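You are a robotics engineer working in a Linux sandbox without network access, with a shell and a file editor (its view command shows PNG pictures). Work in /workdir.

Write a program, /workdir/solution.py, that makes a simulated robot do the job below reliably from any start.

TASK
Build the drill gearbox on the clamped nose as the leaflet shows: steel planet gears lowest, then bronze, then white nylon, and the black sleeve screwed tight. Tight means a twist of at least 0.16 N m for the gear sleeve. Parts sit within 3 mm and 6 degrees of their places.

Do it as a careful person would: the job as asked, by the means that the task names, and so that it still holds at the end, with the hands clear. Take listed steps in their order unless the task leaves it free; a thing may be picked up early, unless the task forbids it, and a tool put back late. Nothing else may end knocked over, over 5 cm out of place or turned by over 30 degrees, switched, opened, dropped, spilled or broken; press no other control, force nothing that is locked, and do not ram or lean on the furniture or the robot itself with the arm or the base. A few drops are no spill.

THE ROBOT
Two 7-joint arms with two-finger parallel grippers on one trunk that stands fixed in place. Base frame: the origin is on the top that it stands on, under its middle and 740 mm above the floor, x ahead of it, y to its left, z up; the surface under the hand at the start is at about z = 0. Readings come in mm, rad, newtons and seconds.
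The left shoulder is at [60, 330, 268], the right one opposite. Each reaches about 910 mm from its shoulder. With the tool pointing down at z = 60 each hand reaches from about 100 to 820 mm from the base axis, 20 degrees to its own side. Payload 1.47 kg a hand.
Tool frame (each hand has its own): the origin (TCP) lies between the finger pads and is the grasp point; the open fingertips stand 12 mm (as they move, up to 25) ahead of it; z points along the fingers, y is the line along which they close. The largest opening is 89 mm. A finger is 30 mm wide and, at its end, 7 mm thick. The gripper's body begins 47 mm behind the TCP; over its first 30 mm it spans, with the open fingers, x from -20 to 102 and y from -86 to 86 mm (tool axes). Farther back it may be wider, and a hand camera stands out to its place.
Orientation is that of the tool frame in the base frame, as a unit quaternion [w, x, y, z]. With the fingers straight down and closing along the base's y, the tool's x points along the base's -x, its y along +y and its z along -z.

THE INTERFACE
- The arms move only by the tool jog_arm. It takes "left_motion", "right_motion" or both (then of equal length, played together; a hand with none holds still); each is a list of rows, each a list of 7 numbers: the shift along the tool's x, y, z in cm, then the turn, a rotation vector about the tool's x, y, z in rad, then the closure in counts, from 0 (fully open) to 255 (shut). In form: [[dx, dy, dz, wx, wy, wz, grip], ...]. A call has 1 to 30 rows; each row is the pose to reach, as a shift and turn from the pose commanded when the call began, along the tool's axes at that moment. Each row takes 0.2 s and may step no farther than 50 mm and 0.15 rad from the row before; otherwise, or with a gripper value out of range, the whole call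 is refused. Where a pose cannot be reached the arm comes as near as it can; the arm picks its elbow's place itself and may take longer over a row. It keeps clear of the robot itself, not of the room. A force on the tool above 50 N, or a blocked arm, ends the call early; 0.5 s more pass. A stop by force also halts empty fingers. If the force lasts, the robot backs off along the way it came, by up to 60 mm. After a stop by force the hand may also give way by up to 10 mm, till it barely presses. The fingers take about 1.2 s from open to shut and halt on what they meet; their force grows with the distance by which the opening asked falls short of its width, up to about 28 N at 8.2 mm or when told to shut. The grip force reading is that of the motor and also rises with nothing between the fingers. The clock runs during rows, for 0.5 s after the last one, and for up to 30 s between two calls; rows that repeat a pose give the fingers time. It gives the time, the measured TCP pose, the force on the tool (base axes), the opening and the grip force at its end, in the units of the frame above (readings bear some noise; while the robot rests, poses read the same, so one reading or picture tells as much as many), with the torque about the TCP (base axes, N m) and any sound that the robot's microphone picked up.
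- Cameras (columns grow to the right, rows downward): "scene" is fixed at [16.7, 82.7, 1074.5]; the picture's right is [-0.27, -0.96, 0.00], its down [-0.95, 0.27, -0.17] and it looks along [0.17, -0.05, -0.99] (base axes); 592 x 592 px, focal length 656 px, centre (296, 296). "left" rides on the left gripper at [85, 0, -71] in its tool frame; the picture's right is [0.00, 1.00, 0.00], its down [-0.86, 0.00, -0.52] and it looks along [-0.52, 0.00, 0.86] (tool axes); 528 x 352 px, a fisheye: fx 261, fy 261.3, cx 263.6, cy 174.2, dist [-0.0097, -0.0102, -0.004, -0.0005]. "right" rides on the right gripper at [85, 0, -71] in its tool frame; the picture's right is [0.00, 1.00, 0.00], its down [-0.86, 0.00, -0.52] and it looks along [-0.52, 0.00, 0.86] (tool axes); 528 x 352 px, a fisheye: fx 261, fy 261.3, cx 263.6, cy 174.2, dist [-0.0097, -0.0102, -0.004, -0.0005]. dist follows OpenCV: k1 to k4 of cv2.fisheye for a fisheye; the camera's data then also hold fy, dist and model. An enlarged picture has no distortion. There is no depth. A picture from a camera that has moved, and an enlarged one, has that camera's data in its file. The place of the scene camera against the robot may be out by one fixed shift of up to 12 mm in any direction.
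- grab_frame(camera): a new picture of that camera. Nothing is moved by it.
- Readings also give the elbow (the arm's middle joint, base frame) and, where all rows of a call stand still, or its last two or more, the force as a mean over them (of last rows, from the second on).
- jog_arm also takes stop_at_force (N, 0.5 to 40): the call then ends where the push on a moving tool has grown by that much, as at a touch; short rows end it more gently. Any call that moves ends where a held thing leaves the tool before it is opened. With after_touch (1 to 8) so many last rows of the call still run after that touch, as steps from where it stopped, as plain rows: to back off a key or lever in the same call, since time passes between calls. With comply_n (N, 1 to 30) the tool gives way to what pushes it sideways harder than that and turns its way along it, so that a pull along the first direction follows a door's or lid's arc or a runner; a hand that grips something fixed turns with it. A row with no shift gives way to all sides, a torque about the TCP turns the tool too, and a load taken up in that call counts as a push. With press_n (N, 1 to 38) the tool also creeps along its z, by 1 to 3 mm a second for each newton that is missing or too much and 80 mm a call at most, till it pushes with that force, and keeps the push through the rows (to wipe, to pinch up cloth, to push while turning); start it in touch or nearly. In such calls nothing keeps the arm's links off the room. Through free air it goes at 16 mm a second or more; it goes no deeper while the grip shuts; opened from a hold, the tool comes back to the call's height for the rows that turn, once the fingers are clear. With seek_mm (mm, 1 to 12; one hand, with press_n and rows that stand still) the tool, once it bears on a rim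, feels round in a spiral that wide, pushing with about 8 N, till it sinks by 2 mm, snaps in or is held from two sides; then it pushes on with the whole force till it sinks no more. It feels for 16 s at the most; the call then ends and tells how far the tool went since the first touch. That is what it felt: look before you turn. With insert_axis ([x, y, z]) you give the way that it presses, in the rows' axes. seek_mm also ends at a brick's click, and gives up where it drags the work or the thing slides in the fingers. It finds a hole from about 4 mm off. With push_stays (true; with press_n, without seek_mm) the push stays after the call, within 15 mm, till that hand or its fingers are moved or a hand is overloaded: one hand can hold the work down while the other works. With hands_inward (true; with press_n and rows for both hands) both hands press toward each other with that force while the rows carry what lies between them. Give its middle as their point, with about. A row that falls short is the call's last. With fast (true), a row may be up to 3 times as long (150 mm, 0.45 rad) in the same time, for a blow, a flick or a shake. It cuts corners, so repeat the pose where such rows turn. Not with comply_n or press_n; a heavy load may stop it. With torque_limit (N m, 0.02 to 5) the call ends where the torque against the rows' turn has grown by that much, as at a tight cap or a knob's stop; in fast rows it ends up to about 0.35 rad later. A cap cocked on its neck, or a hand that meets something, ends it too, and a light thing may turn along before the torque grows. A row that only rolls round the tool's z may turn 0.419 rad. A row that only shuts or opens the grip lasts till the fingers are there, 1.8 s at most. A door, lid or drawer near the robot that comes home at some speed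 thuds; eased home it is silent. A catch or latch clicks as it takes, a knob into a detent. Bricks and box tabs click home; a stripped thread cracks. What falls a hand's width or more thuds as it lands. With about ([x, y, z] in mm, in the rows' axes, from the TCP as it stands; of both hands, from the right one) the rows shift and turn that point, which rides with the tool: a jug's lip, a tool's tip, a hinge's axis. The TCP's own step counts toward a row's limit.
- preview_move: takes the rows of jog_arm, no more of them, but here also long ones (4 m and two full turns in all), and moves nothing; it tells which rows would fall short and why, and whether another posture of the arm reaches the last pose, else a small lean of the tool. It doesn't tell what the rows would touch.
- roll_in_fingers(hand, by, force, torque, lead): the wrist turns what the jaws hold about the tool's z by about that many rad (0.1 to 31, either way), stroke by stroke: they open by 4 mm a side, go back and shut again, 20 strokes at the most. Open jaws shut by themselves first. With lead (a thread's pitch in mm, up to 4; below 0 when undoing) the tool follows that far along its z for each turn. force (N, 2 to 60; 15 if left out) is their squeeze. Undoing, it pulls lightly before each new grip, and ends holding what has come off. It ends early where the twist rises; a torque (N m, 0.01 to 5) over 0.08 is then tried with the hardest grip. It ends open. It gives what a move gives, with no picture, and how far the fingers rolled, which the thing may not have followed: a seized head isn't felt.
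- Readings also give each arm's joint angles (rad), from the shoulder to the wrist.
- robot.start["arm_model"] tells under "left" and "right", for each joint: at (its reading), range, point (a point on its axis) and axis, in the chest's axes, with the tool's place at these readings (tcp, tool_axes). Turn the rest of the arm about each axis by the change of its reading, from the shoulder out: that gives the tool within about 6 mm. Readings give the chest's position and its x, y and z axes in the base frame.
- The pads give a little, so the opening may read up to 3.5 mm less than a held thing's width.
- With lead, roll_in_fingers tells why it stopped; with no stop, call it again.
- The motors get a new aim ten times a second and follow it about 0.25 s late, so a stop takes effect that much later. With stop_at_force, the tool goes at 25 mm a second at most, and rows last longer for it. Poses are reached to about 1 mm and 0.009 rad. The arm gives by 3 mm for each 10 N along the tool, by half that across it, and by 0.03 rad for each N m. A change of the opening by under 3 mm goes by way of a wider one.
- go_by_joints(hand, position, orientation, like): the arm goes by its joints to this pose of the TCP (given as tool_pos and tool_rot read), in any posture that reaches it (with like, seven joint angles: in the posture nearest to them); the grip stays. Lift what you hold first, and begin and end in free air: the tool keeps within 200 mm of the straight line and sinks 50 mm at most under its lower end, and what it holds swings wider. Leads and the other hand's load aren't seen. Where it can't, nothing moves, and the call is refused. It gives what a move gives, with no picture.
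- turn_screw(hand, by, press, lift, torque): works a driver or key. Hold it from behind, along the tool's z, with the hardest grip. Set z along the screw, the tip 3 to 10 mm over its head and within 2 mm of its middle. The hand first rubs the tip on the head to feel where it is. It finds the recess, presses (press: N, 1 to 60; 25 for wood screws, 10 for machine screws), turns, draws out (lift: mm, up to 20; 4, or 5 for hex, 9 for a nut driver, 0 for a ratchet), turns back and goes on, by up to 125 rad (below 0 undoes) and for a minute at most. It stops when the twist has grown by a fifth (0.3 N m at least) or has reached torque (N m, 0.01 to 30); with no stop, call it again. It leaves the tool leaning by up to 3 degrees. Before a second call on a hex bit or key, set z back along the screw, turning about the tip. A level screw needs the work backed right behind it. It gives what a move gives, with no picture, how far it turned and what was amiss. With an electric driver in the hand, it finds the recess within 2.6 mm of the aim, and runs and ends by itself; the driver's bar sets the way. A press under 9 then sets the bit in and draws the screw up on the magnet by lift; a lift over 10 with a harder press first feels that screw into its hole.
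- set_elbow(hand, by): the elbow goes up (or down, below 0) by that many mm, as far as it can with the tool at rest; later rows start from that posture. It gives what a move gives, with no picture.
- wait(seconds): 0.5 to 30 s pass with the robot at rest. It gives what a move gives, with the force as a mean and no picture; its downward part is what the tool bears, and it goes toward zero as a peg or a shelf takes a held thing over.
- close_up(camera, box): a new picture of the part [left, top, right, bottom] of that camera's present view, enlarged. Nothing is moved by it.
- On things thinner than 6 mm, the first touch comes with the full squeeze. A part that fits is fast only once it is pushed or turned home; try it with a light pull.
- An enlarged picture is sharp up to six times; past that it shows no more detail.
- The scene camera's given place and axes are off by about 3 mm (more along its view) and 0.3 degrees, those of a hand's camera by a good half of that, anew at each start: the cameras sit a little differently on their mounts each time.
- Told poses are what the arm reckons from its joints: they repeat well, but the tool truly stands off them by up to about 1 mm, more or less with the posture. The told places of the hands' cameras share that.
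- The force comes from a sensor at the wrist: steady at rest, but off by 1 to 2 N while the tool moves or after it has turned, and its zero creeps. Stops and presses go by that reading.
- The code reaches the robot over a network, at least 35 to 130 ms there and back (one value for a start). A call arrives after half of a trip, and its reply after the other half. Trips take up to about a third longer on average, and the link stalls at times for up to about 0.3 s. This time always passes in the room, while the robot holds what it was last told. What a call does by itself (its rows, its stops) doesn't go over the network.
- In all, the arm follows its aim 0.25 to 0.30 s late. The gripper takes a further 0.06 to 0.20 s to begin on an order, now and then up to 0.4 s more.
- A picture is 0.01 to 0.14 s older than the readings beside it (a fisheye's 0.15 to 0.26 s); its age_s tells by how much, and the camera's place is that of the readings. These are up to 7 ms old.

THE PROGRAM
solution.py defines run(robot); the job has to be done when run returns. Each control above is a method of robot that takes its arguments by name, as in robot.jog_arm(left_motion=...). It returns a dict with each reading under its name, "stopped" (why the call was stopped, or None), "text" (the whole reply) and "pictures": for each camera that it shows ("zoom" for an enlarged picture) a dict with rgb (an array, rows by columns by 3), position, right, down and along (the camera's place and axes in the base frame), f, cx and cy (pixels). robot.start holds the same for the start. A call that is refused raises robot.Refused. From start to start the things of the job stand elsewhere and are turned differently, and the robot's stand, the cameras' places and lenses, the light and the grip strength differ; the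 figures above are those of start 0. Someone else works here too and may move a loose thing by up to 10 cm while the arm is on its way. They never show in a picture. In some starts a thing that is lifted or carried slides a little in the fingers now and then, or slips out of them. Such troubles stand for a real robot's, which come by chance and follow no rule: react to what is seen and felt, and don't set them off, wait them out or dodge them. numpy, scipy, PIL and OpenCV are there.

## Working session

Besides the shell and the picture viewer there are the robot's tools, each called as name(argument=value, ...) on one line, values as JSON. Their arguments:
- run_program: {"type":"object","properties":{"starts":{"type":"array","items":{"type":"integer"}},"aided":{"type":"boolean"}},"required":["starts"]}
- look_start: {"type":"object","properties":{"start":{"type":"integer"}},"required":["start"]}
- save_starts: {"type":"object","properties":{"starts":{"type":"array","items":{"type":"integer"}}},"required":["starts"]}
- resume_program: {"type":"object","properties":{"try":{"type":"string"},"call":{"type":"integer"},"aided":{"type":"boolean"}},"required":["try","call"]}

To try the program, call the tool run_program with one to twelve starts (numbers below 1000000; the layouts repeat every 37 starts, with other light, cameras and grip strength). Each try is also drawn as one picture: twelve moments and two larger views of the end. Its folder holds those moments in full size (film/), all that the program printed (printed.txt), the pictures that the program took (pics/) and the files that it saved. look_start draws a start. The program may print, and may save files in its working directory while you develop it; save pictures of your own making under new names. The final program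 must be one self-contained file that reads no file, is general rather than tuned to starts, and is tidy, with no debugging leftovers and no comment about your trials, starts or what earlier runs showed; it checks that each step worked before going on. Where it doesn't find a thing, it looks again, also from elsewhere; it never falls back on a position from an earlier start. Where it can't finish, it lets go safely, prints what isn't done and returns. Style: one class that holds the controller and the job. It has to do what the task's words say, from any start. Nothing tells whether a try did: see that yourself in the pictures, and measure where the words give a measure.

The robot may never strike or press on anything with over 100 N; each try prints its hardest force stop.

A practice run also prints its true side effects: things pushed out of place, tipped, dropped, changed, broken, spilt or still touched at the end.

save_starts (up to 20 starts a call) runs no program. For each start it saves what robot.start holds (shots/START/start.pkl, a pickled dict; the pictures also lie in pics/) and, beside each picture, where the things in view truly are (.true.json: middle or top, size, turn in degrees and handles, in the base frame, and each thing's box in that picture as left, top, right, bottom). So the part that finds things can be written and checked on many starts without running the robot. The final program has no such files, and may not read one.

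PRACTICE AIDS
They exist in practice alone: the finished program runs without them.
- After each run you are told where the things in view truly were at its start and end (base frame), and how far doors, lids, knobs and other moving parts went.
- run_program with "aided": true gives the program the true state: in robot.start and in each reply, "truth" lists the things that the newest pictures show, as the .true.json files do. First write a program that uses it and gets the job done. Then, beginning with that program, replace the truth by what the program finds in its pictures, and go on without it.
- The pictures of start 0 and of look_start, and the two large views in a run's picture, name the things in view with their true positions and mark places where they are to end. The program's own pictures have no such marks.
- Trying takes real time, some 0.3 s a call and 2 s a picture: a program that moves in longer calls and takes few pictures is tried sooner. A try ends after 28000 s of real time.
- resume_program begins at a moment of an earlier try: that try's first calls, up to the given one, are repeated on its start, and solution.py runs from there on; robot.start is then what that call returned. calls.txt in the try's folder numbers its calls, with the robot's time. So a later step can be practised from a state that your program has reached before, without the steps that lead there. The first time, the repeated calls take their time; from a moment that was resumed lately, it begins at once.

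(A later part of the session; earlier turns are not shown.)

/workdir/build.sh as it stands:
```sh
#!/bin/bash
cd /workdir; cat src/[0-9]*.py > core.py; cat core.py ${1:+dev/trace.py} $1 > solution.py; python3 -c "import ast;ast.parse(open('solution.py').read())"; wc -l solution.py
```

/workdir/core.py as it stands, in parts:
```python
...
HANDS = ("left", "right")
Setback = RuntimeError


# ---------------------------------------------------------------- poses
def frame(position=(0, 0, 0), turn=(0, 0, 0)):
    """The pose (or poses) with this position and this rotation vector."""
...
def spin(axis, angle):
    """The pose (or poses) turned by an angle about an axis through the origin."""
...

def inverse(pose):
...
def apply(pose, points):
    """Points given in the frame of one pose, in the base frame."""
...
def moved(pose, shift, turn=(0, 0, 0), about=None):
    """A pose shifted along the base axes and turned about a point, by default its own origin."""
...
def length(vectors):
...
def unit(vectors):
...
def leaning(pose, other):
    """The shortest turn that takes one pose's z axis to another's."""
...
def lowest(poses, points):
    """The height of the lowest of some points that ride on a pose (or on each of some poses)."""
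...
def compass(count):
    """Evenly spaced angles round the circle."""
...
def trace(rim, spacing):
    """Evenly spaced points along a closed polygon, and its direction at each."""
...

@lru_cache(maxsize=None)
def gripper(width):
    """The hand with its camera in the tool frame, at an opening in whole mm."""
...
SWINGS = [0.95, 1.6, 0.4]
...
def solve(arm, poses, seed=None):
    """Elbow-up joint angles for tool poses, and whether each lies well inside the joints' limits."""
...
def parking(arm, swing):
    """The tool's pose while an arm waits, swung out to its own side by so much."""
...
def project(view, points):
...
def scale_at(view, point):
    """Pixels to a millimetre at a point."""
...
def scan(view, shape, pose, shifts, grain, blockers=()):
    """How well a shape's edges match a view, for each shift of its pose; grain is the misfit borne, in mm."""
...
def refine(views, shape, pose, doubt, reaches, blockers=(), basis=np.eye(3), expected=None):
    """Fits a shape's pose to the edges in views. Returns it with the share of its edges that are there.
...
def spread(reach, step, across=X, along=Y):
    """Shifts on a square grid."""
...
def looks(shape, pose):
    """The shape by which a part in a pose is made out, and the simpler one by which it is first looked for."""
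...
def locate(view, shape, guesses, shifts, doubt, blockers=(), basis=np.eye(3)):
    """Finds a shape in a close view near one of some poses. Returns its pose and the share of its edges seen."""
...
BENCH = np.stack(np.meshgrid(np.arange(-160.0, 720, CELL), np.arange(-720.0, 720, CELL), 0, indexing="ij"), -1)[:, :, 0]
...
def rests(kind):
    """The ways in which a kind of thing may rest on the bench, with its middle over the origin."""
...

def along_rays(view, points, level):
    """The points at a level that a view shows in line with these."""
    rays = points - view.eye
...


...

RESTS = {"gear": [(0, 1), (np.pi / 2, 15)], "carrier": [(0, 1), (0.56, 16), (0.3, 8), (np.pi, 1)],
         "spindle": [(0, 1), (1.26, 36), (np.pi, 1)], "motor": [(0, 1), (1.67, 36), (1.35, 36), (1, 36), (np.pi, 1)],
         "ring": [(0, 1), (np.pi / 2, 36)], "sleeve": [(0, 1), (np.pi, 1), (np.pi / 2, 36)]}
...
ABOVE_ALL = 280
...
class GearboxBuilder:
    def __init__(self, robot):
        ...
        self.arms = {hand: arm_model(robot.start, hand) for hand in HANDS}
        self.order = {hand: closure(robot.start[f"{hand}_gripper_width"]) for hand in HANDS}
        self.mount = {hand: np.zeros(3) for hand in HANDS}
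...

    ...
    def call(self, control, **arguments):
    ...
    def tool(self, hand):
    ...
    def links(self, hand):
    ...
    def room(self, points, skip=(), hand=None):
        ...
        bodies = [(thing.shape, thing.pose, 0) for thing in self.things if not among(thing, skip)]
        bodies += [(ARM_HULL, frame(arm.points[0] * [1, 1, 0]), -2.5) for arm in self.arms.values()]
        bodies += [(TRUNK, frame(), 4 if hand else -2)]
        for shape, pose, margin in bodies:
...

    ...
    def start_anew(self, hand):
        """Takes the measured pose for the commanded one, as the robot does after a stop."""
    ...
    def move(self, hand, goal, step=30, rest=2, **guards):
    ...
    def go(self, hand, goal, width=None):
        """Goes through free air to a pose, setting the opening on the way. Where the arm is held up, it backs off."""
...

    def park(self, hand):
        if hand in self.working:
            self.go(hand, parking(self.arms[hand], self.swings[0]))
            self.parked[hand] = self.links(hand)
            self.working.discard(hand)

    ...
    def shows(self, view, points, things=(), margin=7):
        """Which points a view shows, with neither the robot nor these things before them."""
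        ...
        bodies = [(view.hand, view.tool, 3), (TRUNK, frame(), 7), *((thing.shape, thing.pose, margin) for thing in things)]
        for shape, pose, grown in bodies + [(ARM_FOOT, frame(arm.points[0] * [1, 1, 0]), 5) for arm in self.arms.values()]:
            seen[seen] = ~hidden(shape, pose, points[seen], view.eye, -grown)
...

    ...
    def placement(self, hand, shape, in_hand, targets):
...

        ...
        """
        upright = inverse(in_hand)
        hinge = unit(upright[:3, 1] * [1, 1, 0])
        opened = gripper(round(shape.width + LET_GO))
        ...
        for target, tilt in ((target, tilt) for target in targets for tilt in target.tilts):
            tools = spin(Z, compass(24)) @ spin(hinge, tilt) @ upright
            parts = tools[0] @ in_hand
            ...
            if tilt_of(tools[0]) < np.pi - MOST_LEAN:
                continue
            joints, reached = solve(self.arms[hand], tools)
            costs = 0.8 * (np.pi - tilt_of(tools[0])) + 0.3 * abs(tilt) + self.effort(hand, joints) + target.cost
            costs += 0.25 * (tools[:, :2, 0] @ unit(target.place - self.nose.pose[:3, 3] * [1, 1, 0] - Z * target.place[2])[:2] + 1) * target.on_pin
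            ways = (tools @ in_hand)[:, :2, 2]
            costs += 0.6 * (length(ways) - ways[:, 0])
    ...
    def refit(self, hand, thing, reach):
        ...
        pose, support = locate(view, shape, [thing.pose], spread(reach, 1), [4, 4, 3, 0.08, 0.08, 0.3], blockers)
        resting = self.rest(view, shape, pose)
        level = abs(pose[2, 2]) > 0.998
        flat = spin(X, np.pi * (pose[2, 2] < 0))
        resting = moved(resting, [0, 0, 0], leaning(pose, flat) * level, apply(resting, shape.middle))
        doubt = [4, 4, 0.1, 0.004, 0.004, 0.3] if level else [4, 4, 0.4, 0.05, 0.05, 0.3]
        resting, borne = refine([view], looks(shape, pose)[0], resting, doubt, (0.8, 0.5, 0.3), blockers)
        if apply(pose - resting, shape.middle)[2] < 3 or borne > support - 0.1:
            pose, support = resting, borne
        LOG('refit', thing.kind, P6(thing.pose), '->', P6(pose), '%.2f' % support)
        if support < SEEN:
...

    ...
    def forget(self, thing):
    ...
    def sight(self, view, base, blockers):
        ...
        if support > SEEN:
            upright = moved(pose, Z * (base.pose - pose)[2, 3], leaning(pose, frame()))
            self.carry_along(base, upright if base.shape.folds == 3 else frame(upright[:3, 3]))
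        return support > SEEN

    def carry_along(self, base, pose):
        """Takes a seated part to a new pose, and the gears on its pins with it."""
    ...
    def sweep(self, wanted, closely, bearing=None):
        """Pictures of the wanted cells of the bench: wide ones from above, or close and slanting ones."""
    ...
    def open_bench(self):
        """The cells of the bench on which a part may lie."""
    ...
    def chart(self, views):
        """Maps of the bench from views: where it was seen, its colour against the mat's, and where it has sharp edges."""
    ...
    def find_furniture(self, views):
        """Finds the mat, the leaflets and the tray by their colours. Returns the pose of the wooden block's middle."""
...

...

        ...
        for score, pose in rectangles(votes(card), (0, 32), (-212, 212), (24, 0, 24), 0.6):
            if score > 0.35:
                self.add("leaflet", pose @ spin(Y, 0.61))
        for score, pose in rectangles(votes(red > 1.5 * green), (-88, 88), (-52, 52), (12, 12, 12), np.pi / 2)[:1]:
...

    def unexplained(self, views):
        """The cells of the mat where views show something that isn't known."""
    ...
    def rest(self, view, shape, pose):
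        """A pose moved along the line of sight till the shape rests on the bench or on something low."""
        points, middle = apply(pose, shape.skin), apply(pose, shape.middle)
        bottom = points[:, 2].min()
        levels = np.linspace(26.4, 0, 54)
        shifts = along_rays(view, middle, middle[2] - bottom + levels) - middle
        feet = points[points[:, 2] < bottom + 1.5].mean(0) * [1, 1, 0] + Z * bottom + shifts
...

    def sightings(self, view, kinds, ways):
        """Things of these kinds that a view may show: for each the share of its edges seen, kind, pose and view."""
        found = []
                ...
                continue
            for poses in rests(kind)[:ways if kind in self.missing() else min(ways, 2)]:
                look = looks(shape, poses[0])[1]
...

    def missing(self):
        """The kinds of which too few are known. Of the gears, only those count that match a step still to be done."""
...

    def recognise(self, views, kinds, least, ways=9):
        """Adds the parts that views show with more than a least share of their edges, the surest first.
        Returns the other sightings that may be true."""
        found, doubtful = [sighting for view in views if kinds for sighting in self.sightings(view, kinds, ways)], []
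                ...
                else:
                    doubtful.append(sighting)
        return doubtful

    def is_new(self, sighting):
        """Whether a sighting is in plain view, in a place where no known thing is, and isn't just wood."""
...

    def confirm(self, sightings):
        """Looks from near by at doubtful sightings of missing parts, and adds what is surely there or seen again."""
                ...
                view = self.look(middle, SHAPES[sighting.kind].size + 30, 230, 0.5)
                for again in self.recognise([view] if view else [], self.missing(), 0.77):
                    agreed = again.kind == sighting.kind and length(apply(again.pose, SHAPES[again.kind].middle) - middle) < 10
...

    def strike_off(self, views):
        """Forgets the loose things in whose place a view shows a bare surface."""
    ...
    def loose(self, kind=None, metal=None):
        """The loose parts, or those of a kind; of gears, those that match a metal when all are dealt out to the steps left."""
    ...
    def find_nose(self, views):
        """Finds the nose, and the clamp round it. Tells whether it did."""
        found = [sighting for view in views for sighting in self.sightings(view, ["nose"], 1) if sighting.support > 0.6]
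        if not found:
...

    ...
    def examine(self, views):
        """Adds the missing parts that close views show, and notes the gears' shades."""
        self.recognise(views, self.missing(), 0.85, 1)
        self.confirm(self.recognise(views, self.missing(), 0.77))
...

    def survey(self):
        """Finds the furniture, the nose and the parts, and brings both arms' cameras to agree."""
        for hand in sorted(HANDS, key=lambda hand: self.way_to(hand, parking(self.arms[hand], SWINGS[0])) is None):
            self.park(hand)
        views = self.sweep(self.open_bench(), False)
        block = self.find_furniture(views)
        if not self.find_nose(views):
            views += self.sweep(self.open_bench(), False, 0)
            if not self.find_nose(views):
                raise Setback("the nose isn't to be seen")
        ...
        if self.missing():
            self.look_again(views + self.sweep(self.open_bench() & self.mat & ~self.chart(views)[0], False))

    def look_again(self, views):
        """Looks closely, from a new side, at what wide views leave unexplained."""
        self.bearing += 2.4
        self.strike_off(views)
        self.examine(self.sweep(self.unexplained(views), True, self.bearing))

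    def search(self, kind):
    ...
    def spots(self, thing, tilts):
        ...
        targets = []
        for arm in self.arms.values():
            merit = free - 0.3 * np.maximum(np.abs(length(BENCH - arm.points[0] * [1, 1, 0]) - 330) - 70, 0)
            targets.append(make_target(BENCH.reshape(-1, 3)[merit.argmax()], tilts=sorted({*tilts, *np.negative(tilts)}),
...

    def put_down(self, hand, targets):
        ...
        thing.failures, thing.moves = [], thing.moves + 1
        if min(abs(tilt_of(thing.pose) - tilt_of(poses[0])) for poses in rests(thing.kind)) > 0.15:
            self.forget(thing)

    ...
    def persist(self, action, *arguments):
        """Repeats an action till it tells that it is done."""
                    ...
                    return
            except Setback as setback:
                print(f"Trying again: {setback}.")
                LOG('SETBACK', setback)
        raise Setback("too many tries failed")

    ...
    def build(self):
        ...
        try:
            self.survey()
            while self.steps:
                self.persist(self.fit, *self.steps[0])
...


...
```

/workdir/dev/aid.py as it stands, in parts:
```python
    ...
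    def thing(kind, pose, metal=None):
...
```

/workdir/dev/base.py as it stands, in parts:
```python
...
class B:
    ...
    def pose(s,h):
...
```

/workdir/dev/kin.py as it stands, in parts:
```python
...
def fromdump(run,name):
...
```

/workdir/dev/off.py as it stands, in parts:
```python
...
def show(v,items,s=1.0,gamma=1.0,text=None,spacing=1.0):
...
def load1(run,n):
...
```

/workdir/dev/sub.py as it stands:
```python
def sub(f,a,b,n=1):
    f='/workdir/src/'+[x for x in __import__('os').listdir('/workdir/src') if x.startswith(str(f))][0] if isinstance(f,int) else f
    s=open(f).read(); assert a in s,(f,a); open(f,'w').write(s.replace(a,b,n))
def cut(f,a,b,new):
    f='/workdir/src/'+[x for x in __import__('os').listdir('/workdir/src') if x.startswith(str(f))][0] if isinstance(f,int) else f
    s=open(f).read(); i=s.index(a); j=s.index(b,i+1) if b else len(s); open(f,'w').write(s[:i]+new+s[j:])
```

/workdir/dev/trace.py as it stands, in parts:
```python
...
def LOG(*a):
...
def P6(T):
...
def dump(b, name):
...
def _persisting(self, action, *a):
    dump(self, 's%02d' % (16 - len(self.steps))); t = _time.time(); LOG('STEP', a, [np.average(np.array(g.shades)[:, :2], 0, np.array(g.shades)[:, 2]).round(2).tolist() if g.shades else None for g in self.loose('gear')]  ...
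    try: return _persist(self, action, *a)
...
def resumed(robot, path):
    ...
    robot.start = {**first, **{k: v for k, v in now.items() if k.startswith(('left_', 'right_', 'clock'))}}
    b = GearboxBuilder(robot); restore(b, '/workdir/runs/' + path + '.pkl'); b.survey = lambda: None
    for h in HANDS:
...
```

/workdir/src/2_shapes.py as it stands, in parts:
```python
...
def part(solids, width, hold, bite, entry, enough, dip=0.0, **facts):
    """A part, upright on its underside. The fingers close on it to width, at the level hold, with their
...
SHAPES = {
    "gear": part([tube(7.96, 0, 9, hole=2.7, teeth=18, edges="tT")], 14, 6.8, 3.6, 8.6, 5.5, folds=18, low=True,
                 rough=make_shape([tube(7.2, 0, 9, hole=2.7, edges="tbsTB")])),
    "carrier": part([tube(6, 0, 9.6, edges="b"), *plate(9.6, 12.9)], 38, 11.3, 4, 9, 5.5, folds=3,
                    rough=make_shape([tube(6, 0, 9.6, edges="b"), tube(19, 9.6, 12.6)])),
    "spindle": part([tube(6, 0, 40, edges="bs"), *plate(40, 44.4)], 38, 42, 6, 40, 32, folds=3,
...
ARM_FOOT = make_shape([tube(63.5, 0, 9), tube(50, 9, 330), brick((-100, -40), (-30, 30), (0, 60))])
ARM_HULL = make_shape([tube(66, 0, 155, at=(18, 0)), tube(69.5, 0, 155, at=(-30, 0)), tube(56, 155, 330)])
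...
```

```bash
cd /workdir && cat > dev/ed.py <<'EOF'
from sub import *
sub(6,'''        bodies += [(ARM_HULL, frame(arm.points[0] * [1, 1, 0]), -2.5) for arm in self.arms.values()]
''','''        bodies += [(ARM_HULL, foot, -2.5) if hand else (ARM_FOOT, foot, 0) for foot in self.feet]
''')
sub(6,'''[(ARM_FOOT, frame(arm.points[0] * [1, 1, 0]), 5) for arm in self.arms.values()]''','''[(ARM_FOOT, foot, 5) for foot in self.feet]''')
sub(6,'''        self.order = {''','''        self.feet = [frame(arm.points[0] * [1, 1, 0]) for arm in self.arms.values()]
        self.order = {''')
sub(9,'''        for arm in self.arms.values():
            merit = free - 0.3 * np.maximum(np.abs(length(BENCH - arm.points[0] * [1, 1, 0]) - 330) - 70, 0)''','''        for foot in self.feet:
            merit = free - 0.3 * np.maximum(np.abs(length(BENCH - foot[:3, 3]) - 330) - 70, 0)''')
sub(6,'''    def park(self, hand):
        if hand in self.working:
            self.go(hand, parking(self.arms[hand], self.swings[0]))
''','''    def untwist(self, hand):
        """Takes an arm that stands with its upper arm or its forearm turned round into the posture of the plans."""
        if np.abs(self.readings[f"{hand}_joint angles"])[[2, 4]].max() > 1.7:
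            self.move(hand, moved(self.commanded[hand], Z * 60))
            self.call("go_by_joints", hand=hand, position=self.readings[f"{hand}_tool_pos"], orientation=self.readings[f"{hand}_tool_rot"],
                      like=solve(self.arms[hand], self.tool(hand))[0][0].tolist())
            self.start_anew(hand)

    def park(self, hand):
        if hand in self.working:
            self.go(hand, parking(self.arms[hand], self.swings[0]))
            self.untwist(hand)
''')
sub(8,'''            if score > 0.35:
''','''            if score > 0.35 and pose[0, 3] > 250:
''')
EOF
./py ed.py; ./build.sh dev/full.py; cat > dev/z1.py <<'EOF'
from kin import *
run='053_start97'
V=[load1(run,n) for n in (614,305,164,179,480,465,148,358)]
sh=SHAPES['spindle']
best=[]
for t in np.arange(2.2,3.0,.1):
    poses=spin(Z,compass(36))@spin(Y,t)@frame(-sh.middle); poses=frame(np.array([149,-221,0])-Z*lowest(poses[0],sh.skin))@poses
    S=spread(14,1)
    sc=np.array([sum(scan(v,sh.rough,p,S,1) for v in V[:5]) for p in poses]); i,j=np.unravel_index(sc.argmax(),sc.shape)
    best.append((sc.max(),moved(poses[i],S[j]))); print(t,sc.max()/5,P6(best[-1][1]))
p=max(best,key=lambda b:b[0])[1]
ims=[]
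for v in V:
    q,s=locate(v,sh,[p],spread(4,.7),[3,3,3,.06,.06,.3]); print(v.n,P6(q),s,lowest(q,sh.skin))
    px=project(v,apply(q,sh.middle)); sc=scale_at(v,q[:3,3]); k=400/(80*sc)
    im=show(v,[(sh,q)],s=k,gamma=.7,spacing=1.2)
    ims.append(cv2.getRectSubPix(im,(400,400),tuple(px*k)))
cv2.imwrite('/tmp/o.png',np.vstack([np.hstack(ims[i:i+4]) for i in range(0,len(ims),4)]))
EOF
./py z1.py
```

```text
2074 solution.py
2.2 0.5106609 [173.27 -213.62 43.02|tilt 126.1 yaw 20.0]
2.3000000000000003 0.54231364 [171.69 -214.20 46.22|tilt 131.8 yaw 20.0]
2.4000000000000004 0.65386266 [166.60 -210.99 49.01|tilt 137.5 yaw 30.0]
2.5000000000000004 0.6987149 [163.83 -212.02 51.30|tilt 143.2 yaw 30.0]
2.6000000000000005 0.63163257 [159.53 -211.16 53.09|tilt 149.0 yaw 40.0]
2.7000000000000006 0.5804505 [153.33 -211.27 54.35|tilt 154.7 yaw 50.0]
2.8000000000000007 0.5345768 [152.85 -215.26 55.06|tilt 160.4 yaw 40.0]
2.900000000000001 0.46085802 [148.89 -218.90 55.22|tilt 166.2 yaw 40.0]
614 [162.97 -213.25 45.92|tilt 141.8 yaw 17.4] 0.8921367474813787 -4.742048230161281
305 [163.05 -213.51 45.84|tilt 141.3 yaw -20.0] 0.8454301485685746 -2.4765823588557794
164 [163.23 -213.40 45.13|tilt 141.3 yaw -5.7] 0.9347747383927998 -4.416936806706666
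179 [163.50 -213.20 45.99|tilt 141.6 yaw 31.3] 0.9019592580282235 -4.722433545057392
480 [162.97 -213.35 45.66|tilt 141.8 yaw -19.8] 0.9306226984394761 -2.8108122255441117
465 [163.19 -213.22 44.46|tilt 141.7 yaw -52.1] 0.8635703143971918 -4.5599162012801955
148 [162.61 -213.18 44.23|tilt 141.3 yaw -34.6] 0.8907960334790169 -2.2207384522591695
358 [163.43 -213.41 43.87|tilt 141.7 yaw -34.3] 0.9352085381253348 -2.7707476785025733
```

View /tmp/o.png

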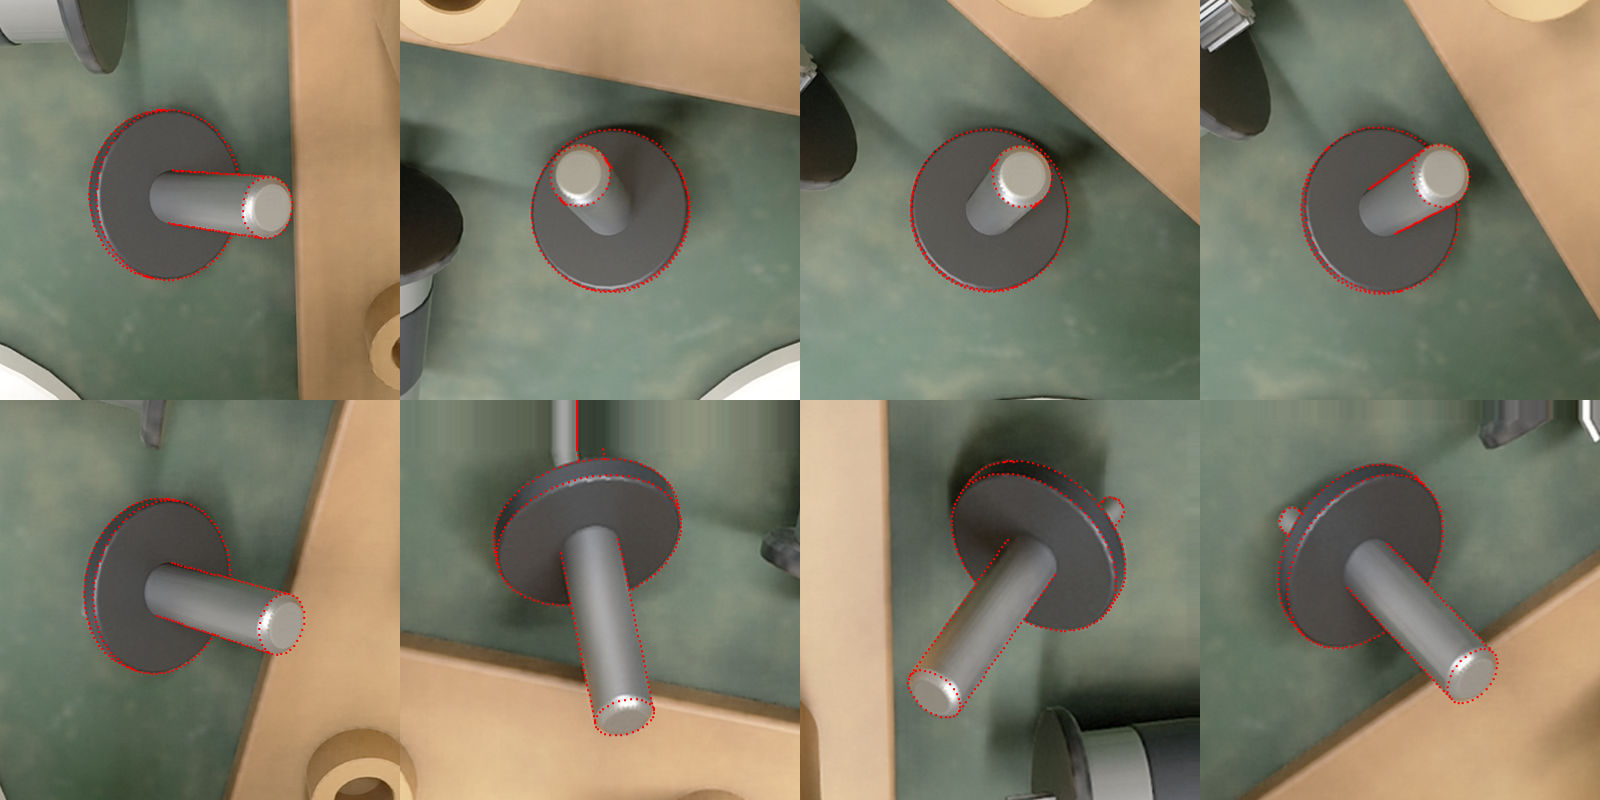

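```bash
cd /workdir && cat > dev/ed.py <<'EOF'
from sub import *
cut(4,'@lru_cache(maxsize=None)\ndef rests','def along_rays','''def tilted(kind, tilt, count):
    """So many poses, all round, of a kind of thing at a tilt on the bench, with its middle over the origin."""
    shape = SHAPES[kind]
    poses = spin(Z, compass(count)) @ spin(Y, tilt) @ frame(-shape.middle)
    return frame(-Z * lowest(poses[0], shape.skin)) @ poses


def upright(kind):
    return [tilted(kind, 0, 1)]


def resting(kind):
    """The ways in which a kind of thing may rest on the bench."""
    return [tilted(kind, *way) for way in RESTS.get(kind, [(0, 1)])]


def propped(kind):
    """The ways in which a kind of thing may lean on something."""
    return [tilted(kind, -tilt, 36) for tilt in np.arange(0.2, 1.5 if kind in ("gear", "ring", "washer") else 3, 0.2)]


''')
sub(5,'(0.3, 8), (np.pi, 1)]','(0.3, 8), (np.pi, 1), (-2.47, 24)]')
sub(5,'(1.26, 36), (np.pi, 1)]','(1.26, 36), (np.pi, 1), (-2.47, 36)]')
sub(8,'''for poses in rests(kind)[:ways if kind in self.missing() else min(ways, 2)]:''','''for poses in ways(kind)[:None if kind in self.missing() else 2]:''')
sub(8,'''"""Things of these kinds that a view may show: for each''','''"""Things of these kinds, lying in these ways, that a view may show: for each''')
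sub(8,'def recognise(self, views, kinds, least, ways=9):','def recognise(self, views, kinds, least, ways=resting):')
sub(8,'self.sightings(view, ["nose"], 1)','self.sightings(view, ["nose"], upright)')
sub(8,'self.recognise(views, self.missing(), 0.85, 1)','self.recognise(views, self.missing(), 0.85, upright)')
sub(8,'''        """A pose moved along the line of sight till the shape rests on the bench or on something low."""
''','''        """A pose moved along the line of sight till the shape rests on the bench or on something low.
        A plate that lies aslant on its hidden pins rests on two of them."""
        if shape.folds == 3 and -0.95 < pose[2, 2] < -0.5:
            pose = max(pose @ spin(Z, compass(24) / 3), key=lambda rolled: lowest(rolled, shape.skin))
''')
sub(8,'''    def confirm(self, sightings):''','''    def confirm(self, sightings, ways=resting):''')
sub(8,'''self.recognise([view] if view else [], self.missing(), 0.77):''','''self.recognise([view] if view else [], self.missing(), 0.77, ways):''')
sub(8,'''        """Looks closely, from a new side, at what wide views leave unexplained."""
        self.bearing += 2.4
        self.strike_off(views)
        self.examine(self.sweep(self.unexplained(views), True, self.bearing))
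''','''        """Looks closely, from a new side, at what wide views leave unexplained. What is missing then may lean on something."""
        self.bearing += 2.4
        self.strike_off(views)
        closer = self.sweep(self.unexplained(views), True, self.bearing)
        self.examine(closer)
        self.confirm(self.recognise(closer, self.missing(), 0.85, propped), propped)
''')
sub(9,'for poses in rests(thing.kind))','for poses in resting(thing.kind))')
sub(7,'''        resting = self.rest(view, shape, pose)
        level = abs(pose[2, 2]) > 0.998
        flat = spin(X, np.pi * (pose[2, 2] < 0))
        resting = moved(resting, [0, 0, 0], leaning(pose, flat) * level, apply(resting, shape.middle))
        doubt = [4, 4, 0.1, 0.004, 0.004, 0.3] if level else [4, 4, 0.4, 0.05, 0.05, 0.3]
        resting, borne = refine([view], looks(shape, pose)[0], resting, doubt, (0.8, 0.5, 0.3), blockers)
        if apply(pose - resting, shape.middle)[2] < 3 or borne > support - 0.1:
            pose, support = resting, borne
''','''        rested = self.rest(view, shape, pose)
        level = abs(pose[2, 2]) > 0.998
        flat = spin(X, np.pi * (pose[2, 2] < 0))
        rested = moved(rested, [0, 0, 0], leaning(pose, flat) * level, apply(rested, shape.middle))
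        doubt = [4, 4, 0.1, 0.004, 0.004, 0.3] if level else [4, 4, 0.4, 0.05, 0.05, 0.3]
        rested, borne = refine([view], looks(shape, pose)[0], rested, doubt, (0.8, 0.5, 0.3), blockers)
        if apply(pose - rested, shape.middle)[2] < 3 or borne > support - 0.1:
            pose, support = rested, borne
''')
sub(7,'''        upright = inverse(in_hand)
        hinge = unit(upright[:3, 1] * [1, 1, 0])''','''        holding = inverse(in_hand)
        hinge = unit(holding[:3, 1] * [1, 1, 0])''')
sub(7,'spin(hinge, tilt) @ upright','spin(hinge, tilt) @ holding')
sub(7,'''            upright = moved(pose, Z * (base.pose - pose)[2, 3], leaning(pose, frame()))
            self.carry_along(base, upright if base.shape.folds == 3 else frame(upright[:3, 3]))''','''            pose = moved(pose, Z * (base.pose - pose)[2, 3], leaning(pose, frame()))
            self.carry_along(base, pose if base.shape.folds == 3 else frame(pose[:3, 3]))''')
sub(8,'''        """Finds the furniture, the nose and the parts, and brings both arms' cameras to agree."""
''','''        """Finds the furniture, the nose and the parts, and brings both arms' cameras to agree. Tells that it did."""
        self.things, self.floor, self.sides = [], ABOVE_ALL, [-np.inf, np.inf]
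        self.bearing += 2.4
''')
sub(8,'''        views = self.sweep(self.open_bench(), False)
        block = self.find_furniture(views)
        if not self.find_nose(views):
            views += self.sweep(self.open_bench(), False, 0)
''','''        views = self.sweep(self.open_bench(), False)
        block = self.find_furniture(views)
        if not self.find_nose(views):
            views += self.sweep(self.open_bench(), False, self.bearing)
''')
sub(8,'''~self.chart(views)[0], False))
''','''~self.chart(views)[0], False))
        return True
''')
sub(9,'            self.survey()\n','            self.persist(self.survey)\n')
sub(9,'''            except Setback as setback:
                print(f"Trying again''','''            except TROUBLES as setback:
                print(f"Trying again''')
sub(9,'''        except Setback as setback:
            left =''','''        except TROUBLES as setback:
            left =''')
sub(9,'''            except Setback as setback:
                print(f"The hands''','''            except TROUBLES as setback:
                print(f"The hands''')
sub(1,'Setback = RuntimeError\n','Setback = RuntimeError\nTROUBLES = (Setback, ValueError, LookupError)\n')
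sub(9,"LOG('SETBACK', setback)","LOG('SETBACK', setback, '' if type(setback) is Setback else __import__('traceback').format_exc())")
sub('/workdir/dev/trace.py','b.survey = lambda: None','b.survey = lambda: True')
sub('/workdir/dev/trace.py',"    dump(self, 's%02d' % (16 - len(self.steps)));","    a and dump(self, 's%02d' % (16 - len(self.steps)));")
EOF
./py ed.py; grep -n "rests(\|upright\b" src/*.py | cut -c1-140; ./build.sh dev/full.py; python3 dev/names.py core.py; cat dev/full.py; cat > dev/z1.py <<'EOF'
from kin import *
run='053_start97'
b=fromdump(run,'s00')
sp=[t for t in b.things if t.kind=='spindle'][0]; b.things.remove(sp)
for n in (614,305,164,179,480,465,148,358,151,408,590):
    v=load1(run,n)
    for ways in (resting,propped):
        t=time.time(); S=b.sightings(v,['spindle'],ways)
        for s in S: s.pose=b.rest(v,SHAPES['spindle'],s.pose)
        print(n,ways.__name__,'%.1fs'%(time.time()-t),[(P6(s.pose),round(s.support,2)) for s in sorted(S,key=lambda s:-s.support) if b.is_new(s) and s.support>.5][:3])
EOF
./py z1.py
```

```text
src/2_shapes.py:4:    """An upright cylinder. Its edges that show: t(op), b(ottom), s(ides), r(ibs), and T and B of its hole."""
src/2_shapes.py:98:    """A part, upright on its underside. The fingers close on it to width, at the level hold, with their
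src/4_vision.py:264:def upright(kind):
src/8_survey.py:200:        found = [sighting for view in views for sighting in self.sightings(view, ["nose"], upright) if sighting.support 
src/8_survey.py:223:        self.recognise(views, self.missing(), 0.85, upright)
src/9_job.py:35:        """Moves a thing to a free place, nearer to upright if that can be done. Tells whether it could be gripped."""
2094 solution.py
unused []
no such attr set() unused methods set()
614 resting 0.7s [('[162.99 -212.79 46.82|tilt 141.8 yaw 96.4]', 0.91)]
614 propped 3.4s [('[163.00 -212.74 46.95|tilt 141.8 yaw 99.5]', 0.91), ('[165.82 -213.88 45.33|tilt 138.1 yaw 93.7]', 0.75), ('[155.22 -210.40 49.74|tilt 148.8 yaw 113.0]', 0.71)]
305 resting 0.6s [('[163.54 -213.30 46.40|tilt 140.9 yaw 98.0]', 0.88)]
305 propped 3.2s [('[163.66 -213.20 46.44|tilt 140.7 yaw 95.3]', 0.88), ('[163.32 -224.92 49.17|tilt 147.4 yaw 68.6]', 0.81), ('[153.77 -229.01 53.08|tilt 161.4 yaw 52.8]', 0.76)]
164 resting 0.5s [('[163.88 -212.88 46.70|tilt 141.2 yaw 98.7]', 0.89)]
164 propped 2.8s [('[165.51 -213.33 45.51|tilt 138.8 yaw 95.7]', 0.86), ('[156.47 -212.19 50.06|tilt 149.9 yaw 107.2]', 0.83), ('[172.54 -214.29 42.39|tilt 129.4 yaw 99.2]', 0.67)]
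179 resting 0.5s [('[163.92 -213.35 46.61|tilt 141.2 yaw 97.7]', 0.91)]
179 propped 3.1s [('[163.96 -213.41 46.47|tilt 141.1 yaw 97.0]', 0.91), ('[168.24 -214.19 44.59|tilt 135.8 yaw -153.8]', 0.73), ('[157.69 -212.43 49.85|tilt 149.2 yaw 103.9]', 0.69)]
480 resting 0.6s [('[162.79 -212.86 46.77|tilt 141.8 yaw 97.0]', 0.92)]
480 propped 3.8s [('[162.81 -212.88 46.73|tilt 141.8 yaw 97.8]', 0.92), ('[157.44 -211.73 48.84|tilt 146.7 yaw 104.8]', 0.74), ('[165.37 -213.57 45.29|tilt 138.0 yaw 93.9]', 0.69)]
465 resting 0.7s [('[162.52 -213.46 46.65|tilt 141.7 yaw -149.0]', 0.88), ('[144.39 -222.54 53.94|tilt 177.3 yaw 118.1]', 0.54)]
465 propped 3.5s [('[162.51 -213.45 46.78|tilt 141.7 yaw 95.5]', 0.87), ('[156.89 -216.05 52.10|tilt 156.9 yaw 96.3]', 0.52)]
148 resting 0.9s [('[162.92 -214.39 46.46|tilt 141.3 yaw -148.8]', 0.88)]
148 propped 5.6s [('[162.94 -214.42 46.55|tilt 141.3 yaw 97.6]', 0.83), ('[224.32 -110.43 4.24|tilt 45.5 yaw -42.1]', 0.5), ('[159.81 -219.42 49.34|tilt 148.0 yaw 90.2]', 0.5)]
358 resting 1.1s [('[162.62 -212.93 46.69|tilt 141.8 yaw -148.8]', 0.93)]
358 propped 5.7s [('[162.63 -212.93 46.67|tilt 141.7 yaw -148.8]', 0.94), ('[164.06 -212.79 45.77|tilt 139.8 yaw -148.9]', 0.78), ('[157.45 -213.59 49.31|tilt 147.8 yaw 100.6]', 0.75)]
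151 resting 1.2s [('[330.60 -86.48 45.85|tilt 139.8 yaw 102.4]', 0.63), ('[320.19 -77.23 0.74|tilt 7.4 yaw 78.6]', 0.54)]
151 propped 5.7s [('[320.42 -87.48 45.45|tilt 138.7 yaw -35.5]', 0.64), ('[329.65 -57.77 3.02|tilt 31.8 yaw 179.2]', 0.63), ('[323.12 -82.36 49.29|tilt 147.9 yaw -32.7]', 0.57)]
408 resting 0.4s [('[411.45 47.61 0.27|tilt 2.8 yaw 66.3]', 0.63)]
408 propped 2.0s [('[414.62 53.55 1.03|tilt 10.6 yaw 57.0]', 0.62), ('[400.78 84.55 4.52|tilt 59.9 yaw 106.4]', 0.55), ('[419.17 60.46 2.20|tilt 21.6 yaw 82.7]', 0.51)]
590 resting 1.3s [('[339.23 -50.43 0.22|tilt 2.2 yaw 60.6]', 0.66), ('[386.58 -121.86 0.16|tilt 1.6 yaw 87.6]', 0.62), ('[391.79 -109.39 48.27|tilt 145.1 yaw 122.7]', 0.56)]
590 propped 5.2s [('[347.42 -43.82 49.83|tilt 149.0 yaw 85.2]', 0.71), ('[376.67 -135.60 2.15|tilt 24.2 yaw -121.3]', 0.63), ('[387.29 -131.69 1.37|tilt 14.2 yaw -29.5]', 0.62)]
```

```bash
cd /workdir && cat > dev/ed.py <<'EOF'
from sub import *
sub(8,'''        Returns the other sightings that may be true."""''','''        Returns the other sightings that may be true, not being in line with a known part."""''')
sub(8,'''                else:
                    doubtful.append(sighting)
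''','''                    continue
                behind = along_rays(sighting.view, apply(sighting.pose, SHAPES[sighting.kind].skin), 1)
                if self.shows(sighting.view, behind, self.loose(), 1.5).mean() > 0.4:
                    doubtful.append(sighting)
''')
EOF
./py ed.py; ./build.sh dev/full.py; cat > dev/z1.py <<'EOF'
from kin import *
run='053_start97'
b=fromdump(run,'s00')
sp=[t for t in b.things if t.kind=='spindle'][0]; b.things.remove(sp)
for n in (151,408,590,176,225,346,405,399,658):
    v=load1(run,n)
    for ways in (resting,propped):
        print(n,ways.__name__,[(P6(s.pose),round(s.support,2)) for s in b.recognise([v],['spindle'],.85,ways)][:3])
EOF
./py z1.py; cat dev/det2.py | head -40
```

```text
2096 solution.py
151 resting []
151 propped []
408 resting []
408 propped []
590 resting []
590 propped []
176 resting []
176 propped []
225 resting []
225 propped []
346 resting []
346 propped []
405 resting []
405 propped []
399 resting [('[295.99 -203.52 12.20|tilt 2.6 yaw 47.5]', 0.5)]
399 propped []
658 resting []
658 propped [('[401.02 37.26 45.25|tilt 137.9 yaw -54.7]', 0.5)]
from g2 import *
from tools_truth import truth
KIND = {'output spindle': 'spindle', 'planet carrier': 'carrier', 'ring gear': 'ring', 'thrust washer': 'washer', 'drill motor': 'motor', 'gear sleeve': 'sleeve'}
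def do(run):
    i=int(run.split('start')[1]); b=fromdump(run,'s00'); V=load(run)
    last=int(re.search(r'DUMP s00 (\d+)',open(f'/workdir/runs/{run}/log.txt').read())[1])
    b.things=[t for t in b.things if t.kind not in COUNTS]
    close=[v for n,v in V.items() if n<=last and 900<=v.f and v.eye[2]>300]; near=[v for n,v in V.items() if n<=last and v.eye[2]<300 and length(v.point[:2]-b.nose.pose[:2,3])>3]
    found=[]; core.LOG=lambda *a: found.append(a) if a[0]=='FOUND' else 0
    b.recognise(close,b.missing(),.85,1); d=b.recognise(close,b.missing(),.77)
    d=[s for s in d if s.kind in b.missing() and b.is_new(s)]
    if b.missing(): b.recognise(near,b.missing(),.65)
    T=[t for t in truth(i%37) if t['name'] in KIND or 'planet gear' in t['name']]; out=[]
    for th,f in zip(b.loose(),found):
        m=apply(th.pose,th.shape.middle); tr=[t for t in T if KIND.get(t['name'],'gear')==th.kind and length(m-t['centre'])<14]
        if tr: T.remove(tr[0])
        dd=np.round(m-tr[0]['centre']).astype(int) if tr else m.round(); dt=np.degrees(tilt_of(th.pose))-(tr[0]['tilt'] if tr else 0)
        if not tr or abs(dd).max()>4 or abs(dt)>5 or th.kind=='carrier': out.append('%s%s t%d(%+d) s%s/%s %s'%('' if tr else 'FALSE ',th.kind,np.degrees(tilt_of(th.pose)),dt,f[3],f[4],dd))
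    print(run,'; '.join(out),'DOUBT',[(s.kind,int(np.degrees(tilt_of(s.pose))),round(s.support,2)) for s in d[:4]],'MISSED',[(t['name'],t['centre']) for t in T],flush=True)
for run in sys.argv[1:]: do(run)
```

```bash
cd /workdir && cat > dev/p1.py <<'EOF'
def run(robot):
    b = resumed(robot,'053_start97/s00'); b.forget(b.loose('spindle')[0]); b.working={'left'}
    b.persist(b.fit,*b.steps[0])
EOF
./build.sh dev/p1.py; sed -n 86,94p runs/053_start97/log.txt | cut -c1-150; grep -n DUMP runs/053_start94/log.txt | tail -2
```

```text
2099 solution.py
SETBACK there is no free way for the hand
plan spindle [125.2 -246.3 0.3|tilt 2.8 yaw 110] 1.6s ('left', 'cost 1.15', '[138.8 -245.5 57.6|tilt 15.6 yaw 16]', 47.0)
  #88 prev l n23 1.1s [241.1 353.9 338.5|tilt 10.3 yaw 60] F [3.1, 2.2, -6.5] Tz 0.0 w 88.8 0.1 q3 0.15 q6 1.81 ['ok']
  #89 jog_ l n26 3.5s [151.9 -244.3 111.0|tilt 15.4 yaw 16] F [3.5, 2.0, -7.0] Tz 0.12 w 46.8 0.1 q3 0.85 q6 1.00 
  #91 prev l n5 2.4s [151.9 -244.3 111.0|tilt 15.4 yaw 16] F [3.5, 2.0, -7.0] Tz 0.12 w 46.8 0.1 q3 0.85 q6 1.00 ['ok']
  #92 jog_ l n8 1.3s [152.3 -244.3 106.1|tilt 15.5 yaw 16] F [3.4, 1.9, -7.2] Tz 0.12 w 46.8 0.1 q3 0.86 q6 1.00 
refit spindle [125.2 -246.3 0.3|tilt 2.8 yaw 110] -> [135.4 -241.5 0.3|tilt 0.0 yaw 120] 0.11
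SETBACK the spindle isn't where it was
  #94 prev l n16 0.7s [152.3 -244.3 106.1|tilt 15.5 yaw 16] F [3.4, 1.9, -7.2] Tz 0.12 w 46.8 0.1 q3 0.86 q6 1.00 ['ok']
262:DUMP s06 225
289:DUMP s07 244
```

resume_program(try="053_start97", call=93)

```text
start 97: the program ran to its end; ended at 355 s after 79 calls; force stops 0; side effects: none; picture: runs/055_start97/film.png
truly, at the start (base frame, mm): output spindle middle [126.0, -248.0, 27.0], turned 111.0 degrees; steel planet gear middle [407.0, -1.0, 5.0], turned -122.0 degrees; steel planet gear middle [188.0, 137.0, 5.0], turned 145.0 degrees; steel planet gear middle [262.0, 133.0, 5.0], turned 32.0 degrees; planet carrier middle [325.0, -53.0, 11.0], turned -51.0 degrees; bronze planet gear middle [79.0, 114.0, 5.0], turned 37.0 degrees; bronze planet gear middle [77.0, -35.0, 5.0], turned 118.0 degrees; bronze planet gear middle [248.0, 70.0, 5.0], turned -123.0 degrees; planet carrier middle [377.0, -130.0, 11.0], turned -142.0 degrees; nylon planet gear middle [151.0, 116.0, 5.0], turned -93.0 degrees; nylon planet gear middle [107.0, -90.0, 5.0], turned 156.0 degrees; nylon planet gear middle [175.0, 182.0, 5.0], turned 46.0 degrees; ring gear middle [197.0, 268.0, 22.0], turned 94.0 degrees; thrust washer middle [277.0, -176.0, 27.0], turned 94.0 degrees; drill motor middle [104.0, -170.0, 21.0], turned -78.0 degrees; gear sleeve middle [388.0, 69.0, 29.0], turned 63.0 degrees
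truly, at the end (base frame, mm): output spindle middle [220.0, -20.0, 49.0], turned -133.0 degrees; steel planet gear middle [407.0, -1.0, 5.0], turned -122.0 degrees; steel planet gear middle [188.0, 137.0, 5.0], turned 145.0 degrees; steel planet gear middle [262.0, 133.0, 5.0], turned 32.0 degrees; planet carrier middle [325.0, -53.0, 11.0], turned -51.0 degrees; bronze planet gear middle [79.0, 114.0, 5.0], turned 37.0 degrees; bronze planet gear middle [77.0, -35.0, 5.0], turned 118.0 degrees; bronze planet gear middle [248.0, 70.0, 5.0], turned -123.0 degrees; planet carrier middle [377.0, -130.0, 11.0], turned -142.0 degrees; nylon planet gear middle [151.0, 116.0, 5.0], turned -93.0 degrees; nylon planet gear middle [107.0, -90.0, 5.0], turned 156.0 degrees; nylon planet gear middle [175.0, 182.0, 5.0], turned 46.0 degrees; ring gear middle [197.0, 268.0, 22.0], turned 94.0 degrees; thrust washer middle [277.0, -176.0, 27.0], turned 94.0 degrees; gear sleeve middle [388.0, 69.0, 29.0], turned 63.0 degrees; wooden parts board middle [280.0, -216.0, 28.0], turned -86.0 degrees
```

```bash
cd /workdir && grep -v '^  #' runs/055_start97/log.txt | cut -c1-170; cat > dev/p1.py <<'EOF'
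def run(robot):
    b = resumed(robot,'053_start94/s07'); b.forget(min(b.loose('gear'),key=lambda g:g.pose[1,3])); b.working={'left'}
    b.block.pose=moved(b.block.pose,13.7*X); b.block.moves=1; b.swings=SWINGS[1:]+SWINGS[:1]; b.parked['right']=b.links('right')
    b.persist(b.fit,*b.steps[0])
EOF
./build.sh dev/p1.py
```

```text
WALL 12:48:06
DUMP s00 0
STEP ('spindle', None) 
FOUND spindle [163.0 -213.1 46.6|tilt 141.6 yaw 97] 0.94 0.77 17
MISSING [] total 119 mount [-0.08  0.01  0.47] [ 1.86  0.42 -2.34] offset [0.07 0.62 0.  ]
plan spindle [163.0 -213.1 46.6|tilt 141.6 yaw 97] 0.7s None
plan spindle [163.0 -213.1 46.6|tilt 141.6 yaw 97] 0.7s None
plan spindle [163.0 -213.1 46.6|tilt 141.6 yaw 97] 0.6s None
plan spindle [163.0 -213.1 46.6|tilt 141.6 yaw 97] 0.7s ('right', 'cost 2.44', '[140.5 -231.7 34.7|tilt 24.2 yaw 47]', 47.0)
refit spindle [163.0 -213.1 46.6|tilt 141.6 yaw 97] -> [163.5 -213.1 46.4|tilt 141.1 yaw -38] 0.92
refit motor [142.1 -168.2 25.6|tilt 95.6 yaw 9] -> [140.8 -168.1 24.5|tilt 95.7 yaw -10] 0.94
plan spindle [163.5 -213.1 46.4|tilt 141.1 yaw -38] 1.3s ('right', 'cost 2.58', '[140.8 -231.7 34.8|tilt 24.6 yaw 47]', 47.0)
plan spindle [352.2 196.2 48.4|tilt 141.4 yaw 95] 3.5s None
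plan spindle [352.2 196.2 48.4|tilt 141.4 yaw 95] 3.4s None
plan spindle [352.2 196.2 48.4|tilt 141.4 yaw 95] 8.5s ('right', 'cost 2.00', '[392.8 193.2 29.5|tilt 21.4 yaw 176]', 47.0)
refit spindle [352.2 196.2 48.4|tilt 141.4 yaw 95] -> [353.3 199.6 46.3|tilt 140.7 yaw -9] 0.83
plan spindle [353.3 199.6 46.3|tilt 140.7 yaw -9] 7.4s ('right', 'cost 1.67', '[385.0 192.6 32.1|tilt 35.7 yaw 167]', 47.0)
plan spindle [324.2 224.6 7.0|tilt 72.2 yaw 173] 2.4s ('right', 'cost 1.30', '[373.9 227.2 36.4|tilt 12.2 yaw -177]', 47.0)
refit spindle [324.2 224.6 7.0|tilt 72.2 yaw 173] -> [325.8 222.5 5.6|tilt 69.9 yaw -127] 0.65
plan spindle [325.8 222.5 5.6|tilt 69.9 yaw -127] 2.3s ('right', 'cost 1.25', '[378.4 221.8 34.1|tilt 24.9 yaw 179]', 47.0)
held spindle [37.4 -1.2 48.1|tilt 134.1 yaw -121] 0.72
sight nose [220.2 -20.6 -0.1|tilt 0.0 yaw -3] 0.88
insert spindle release 10.428571428571429 height 11.01 [37.4 -1.2 48.1|tilt 134.1 yaw -121]
VERIFY spindle [221.2 -20.5 22.7|tilt 1.0 yaw 107] seat [220.2 -20.6 22.6|tilt 0.0 yaw 0] off 0.48 0.72
took 149 total 244 clock 354 {'preview_move': 20, 'jog_arm': 64, 'close_up': 11, 'set_elbow': 1}
2100 solution.py
```

resume_program(try="053_start94", call=275)

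```text
start 94: the program crashed; ended at 945 s after 186 calls; force stops 0; side effects: none; picture: runs/056_start94/film.png
truly, at the start (base frame, mm): output spindle middle [139.0, -197.0, 27.0], turned -111.0 degrees; steel planet gear middle [108.0, -171.0, 5.0], turned 108.0 degrees; steel planet gear middle [301.0, -129.0, 5.0], turned -160.0 degrees; steel planet gear middle [332.0, 105.0, 5.0], turned -174.0 degrees; planet carrier middle [375.0, -182.0, 11.0], turned 159.0 degrees; bronze planet gear middle [230.0, 188.0, 5.0], turned 167.0 degrees; bronze planet gear middle [94.0, -15.0, 5.0], turned 25.0 degrees; bronze planet gear middle [130.0, -281.0, 5.0], turned 96.0 degrees; planet carrier middle [349.0, -364.0, 11.0], turned 166.0 degrees; nylon planet gear middle [328.0, -80.0, 5.0], turned -8.0 degrees; nylon planet gear middle [160.0, -59.0, 5.0], turned -49.0 degrees; nylon planet gear middle [354.0, 44.0, 5.0], turned -113.0 degrees; ring gear middle [257.0, -14.0, 22.0], turned -119.0 degrees; thrust washer middle [266.0, -243.0, 27.0], turned 94.0 degrees; drill motor middle [443.0, -253.0, 21.0], turned 102.0 degrees; gear sleeve middle [133.0, 128.0, 29.0], turned -64.0 degrees
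truly, at the end (base frame, mm): output spindle middle [220.0, -120.0, 49.0], turned -103.0 degrees; steel planet gear middle [233.0, -116.0, 71.0], turned -43.0 degrees; steel planet gear middle [217.0, -133.0, 71.0], turned -126.0 degrees; steel planet gear middle [211.0, -111.0, 71.0], turned 57.0 degrees; planet carrier middle [221.0, -120.0, 78.0], turned 121.0 degrees; bronze planet gear middle [215.0, -132.0, 84.0], turned -180.0 degrees; bronze planet gear middle [214.0, -109.0, 84.0], turned -43.0 degrees; bronze planet gear middle [142.0, -351.0, 5.0], turned 102.0 degrees; planet carrier middle [349.0, -364.0, 11.0], turned 164.0 degrees; nylon planet gear middle [328.0, -80.0, 5.0], turned -8.0 degrees; nylon planet gear middle [160.0, -59.0, 5.0], turned -49.0 degrees; nylon planet gear middle [354.0, 44.0, 5.0], turned -113.0 degrees; ring gear middle [257.0, -14.0, 22.0], turned -119.0 degrees; thrust washer middle [294.0, -242.0, 27.0], turned 94.0 degrees; drill motor middle [443.0, -253.0, 21.0], turned 102.0 degrees; gear sleeve middle [133.0, 128.0, 29.0], turned -64.0 degrees
Trying again: the gear can't be reached.
Trying again: the gear can't be reached.
Trying again: the gear can't be reached.
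Trying again: the gear can't be reached.
Trying again: the gear can't be reached.
Trying again: the gear can't be reached.
Trying again: the gear can't be reached.
Trying again: the gear can't be reached.
Trying again: the gear can't be reached.
Trying again: the gear can't be reached.
Trying again: the gear can't be reached.
Traceback (most recent call last):
  File "solution.py", line 2100, in run
    b.persist(b.fit,*b.steps[0])
    ~~~~~~~~~^^^^^^^^^^^^^^^^^^^
  File "solution.py", line 2065, in _persisting
    try: return _persist(self, action, *a)
                ~~~~~~~~^^^^^^^^^^^^^^^^^^
  File "solution.py", line 1959, in persist
    raise Setback("too many tries failed")
RuntimeError: too many tries failed
```

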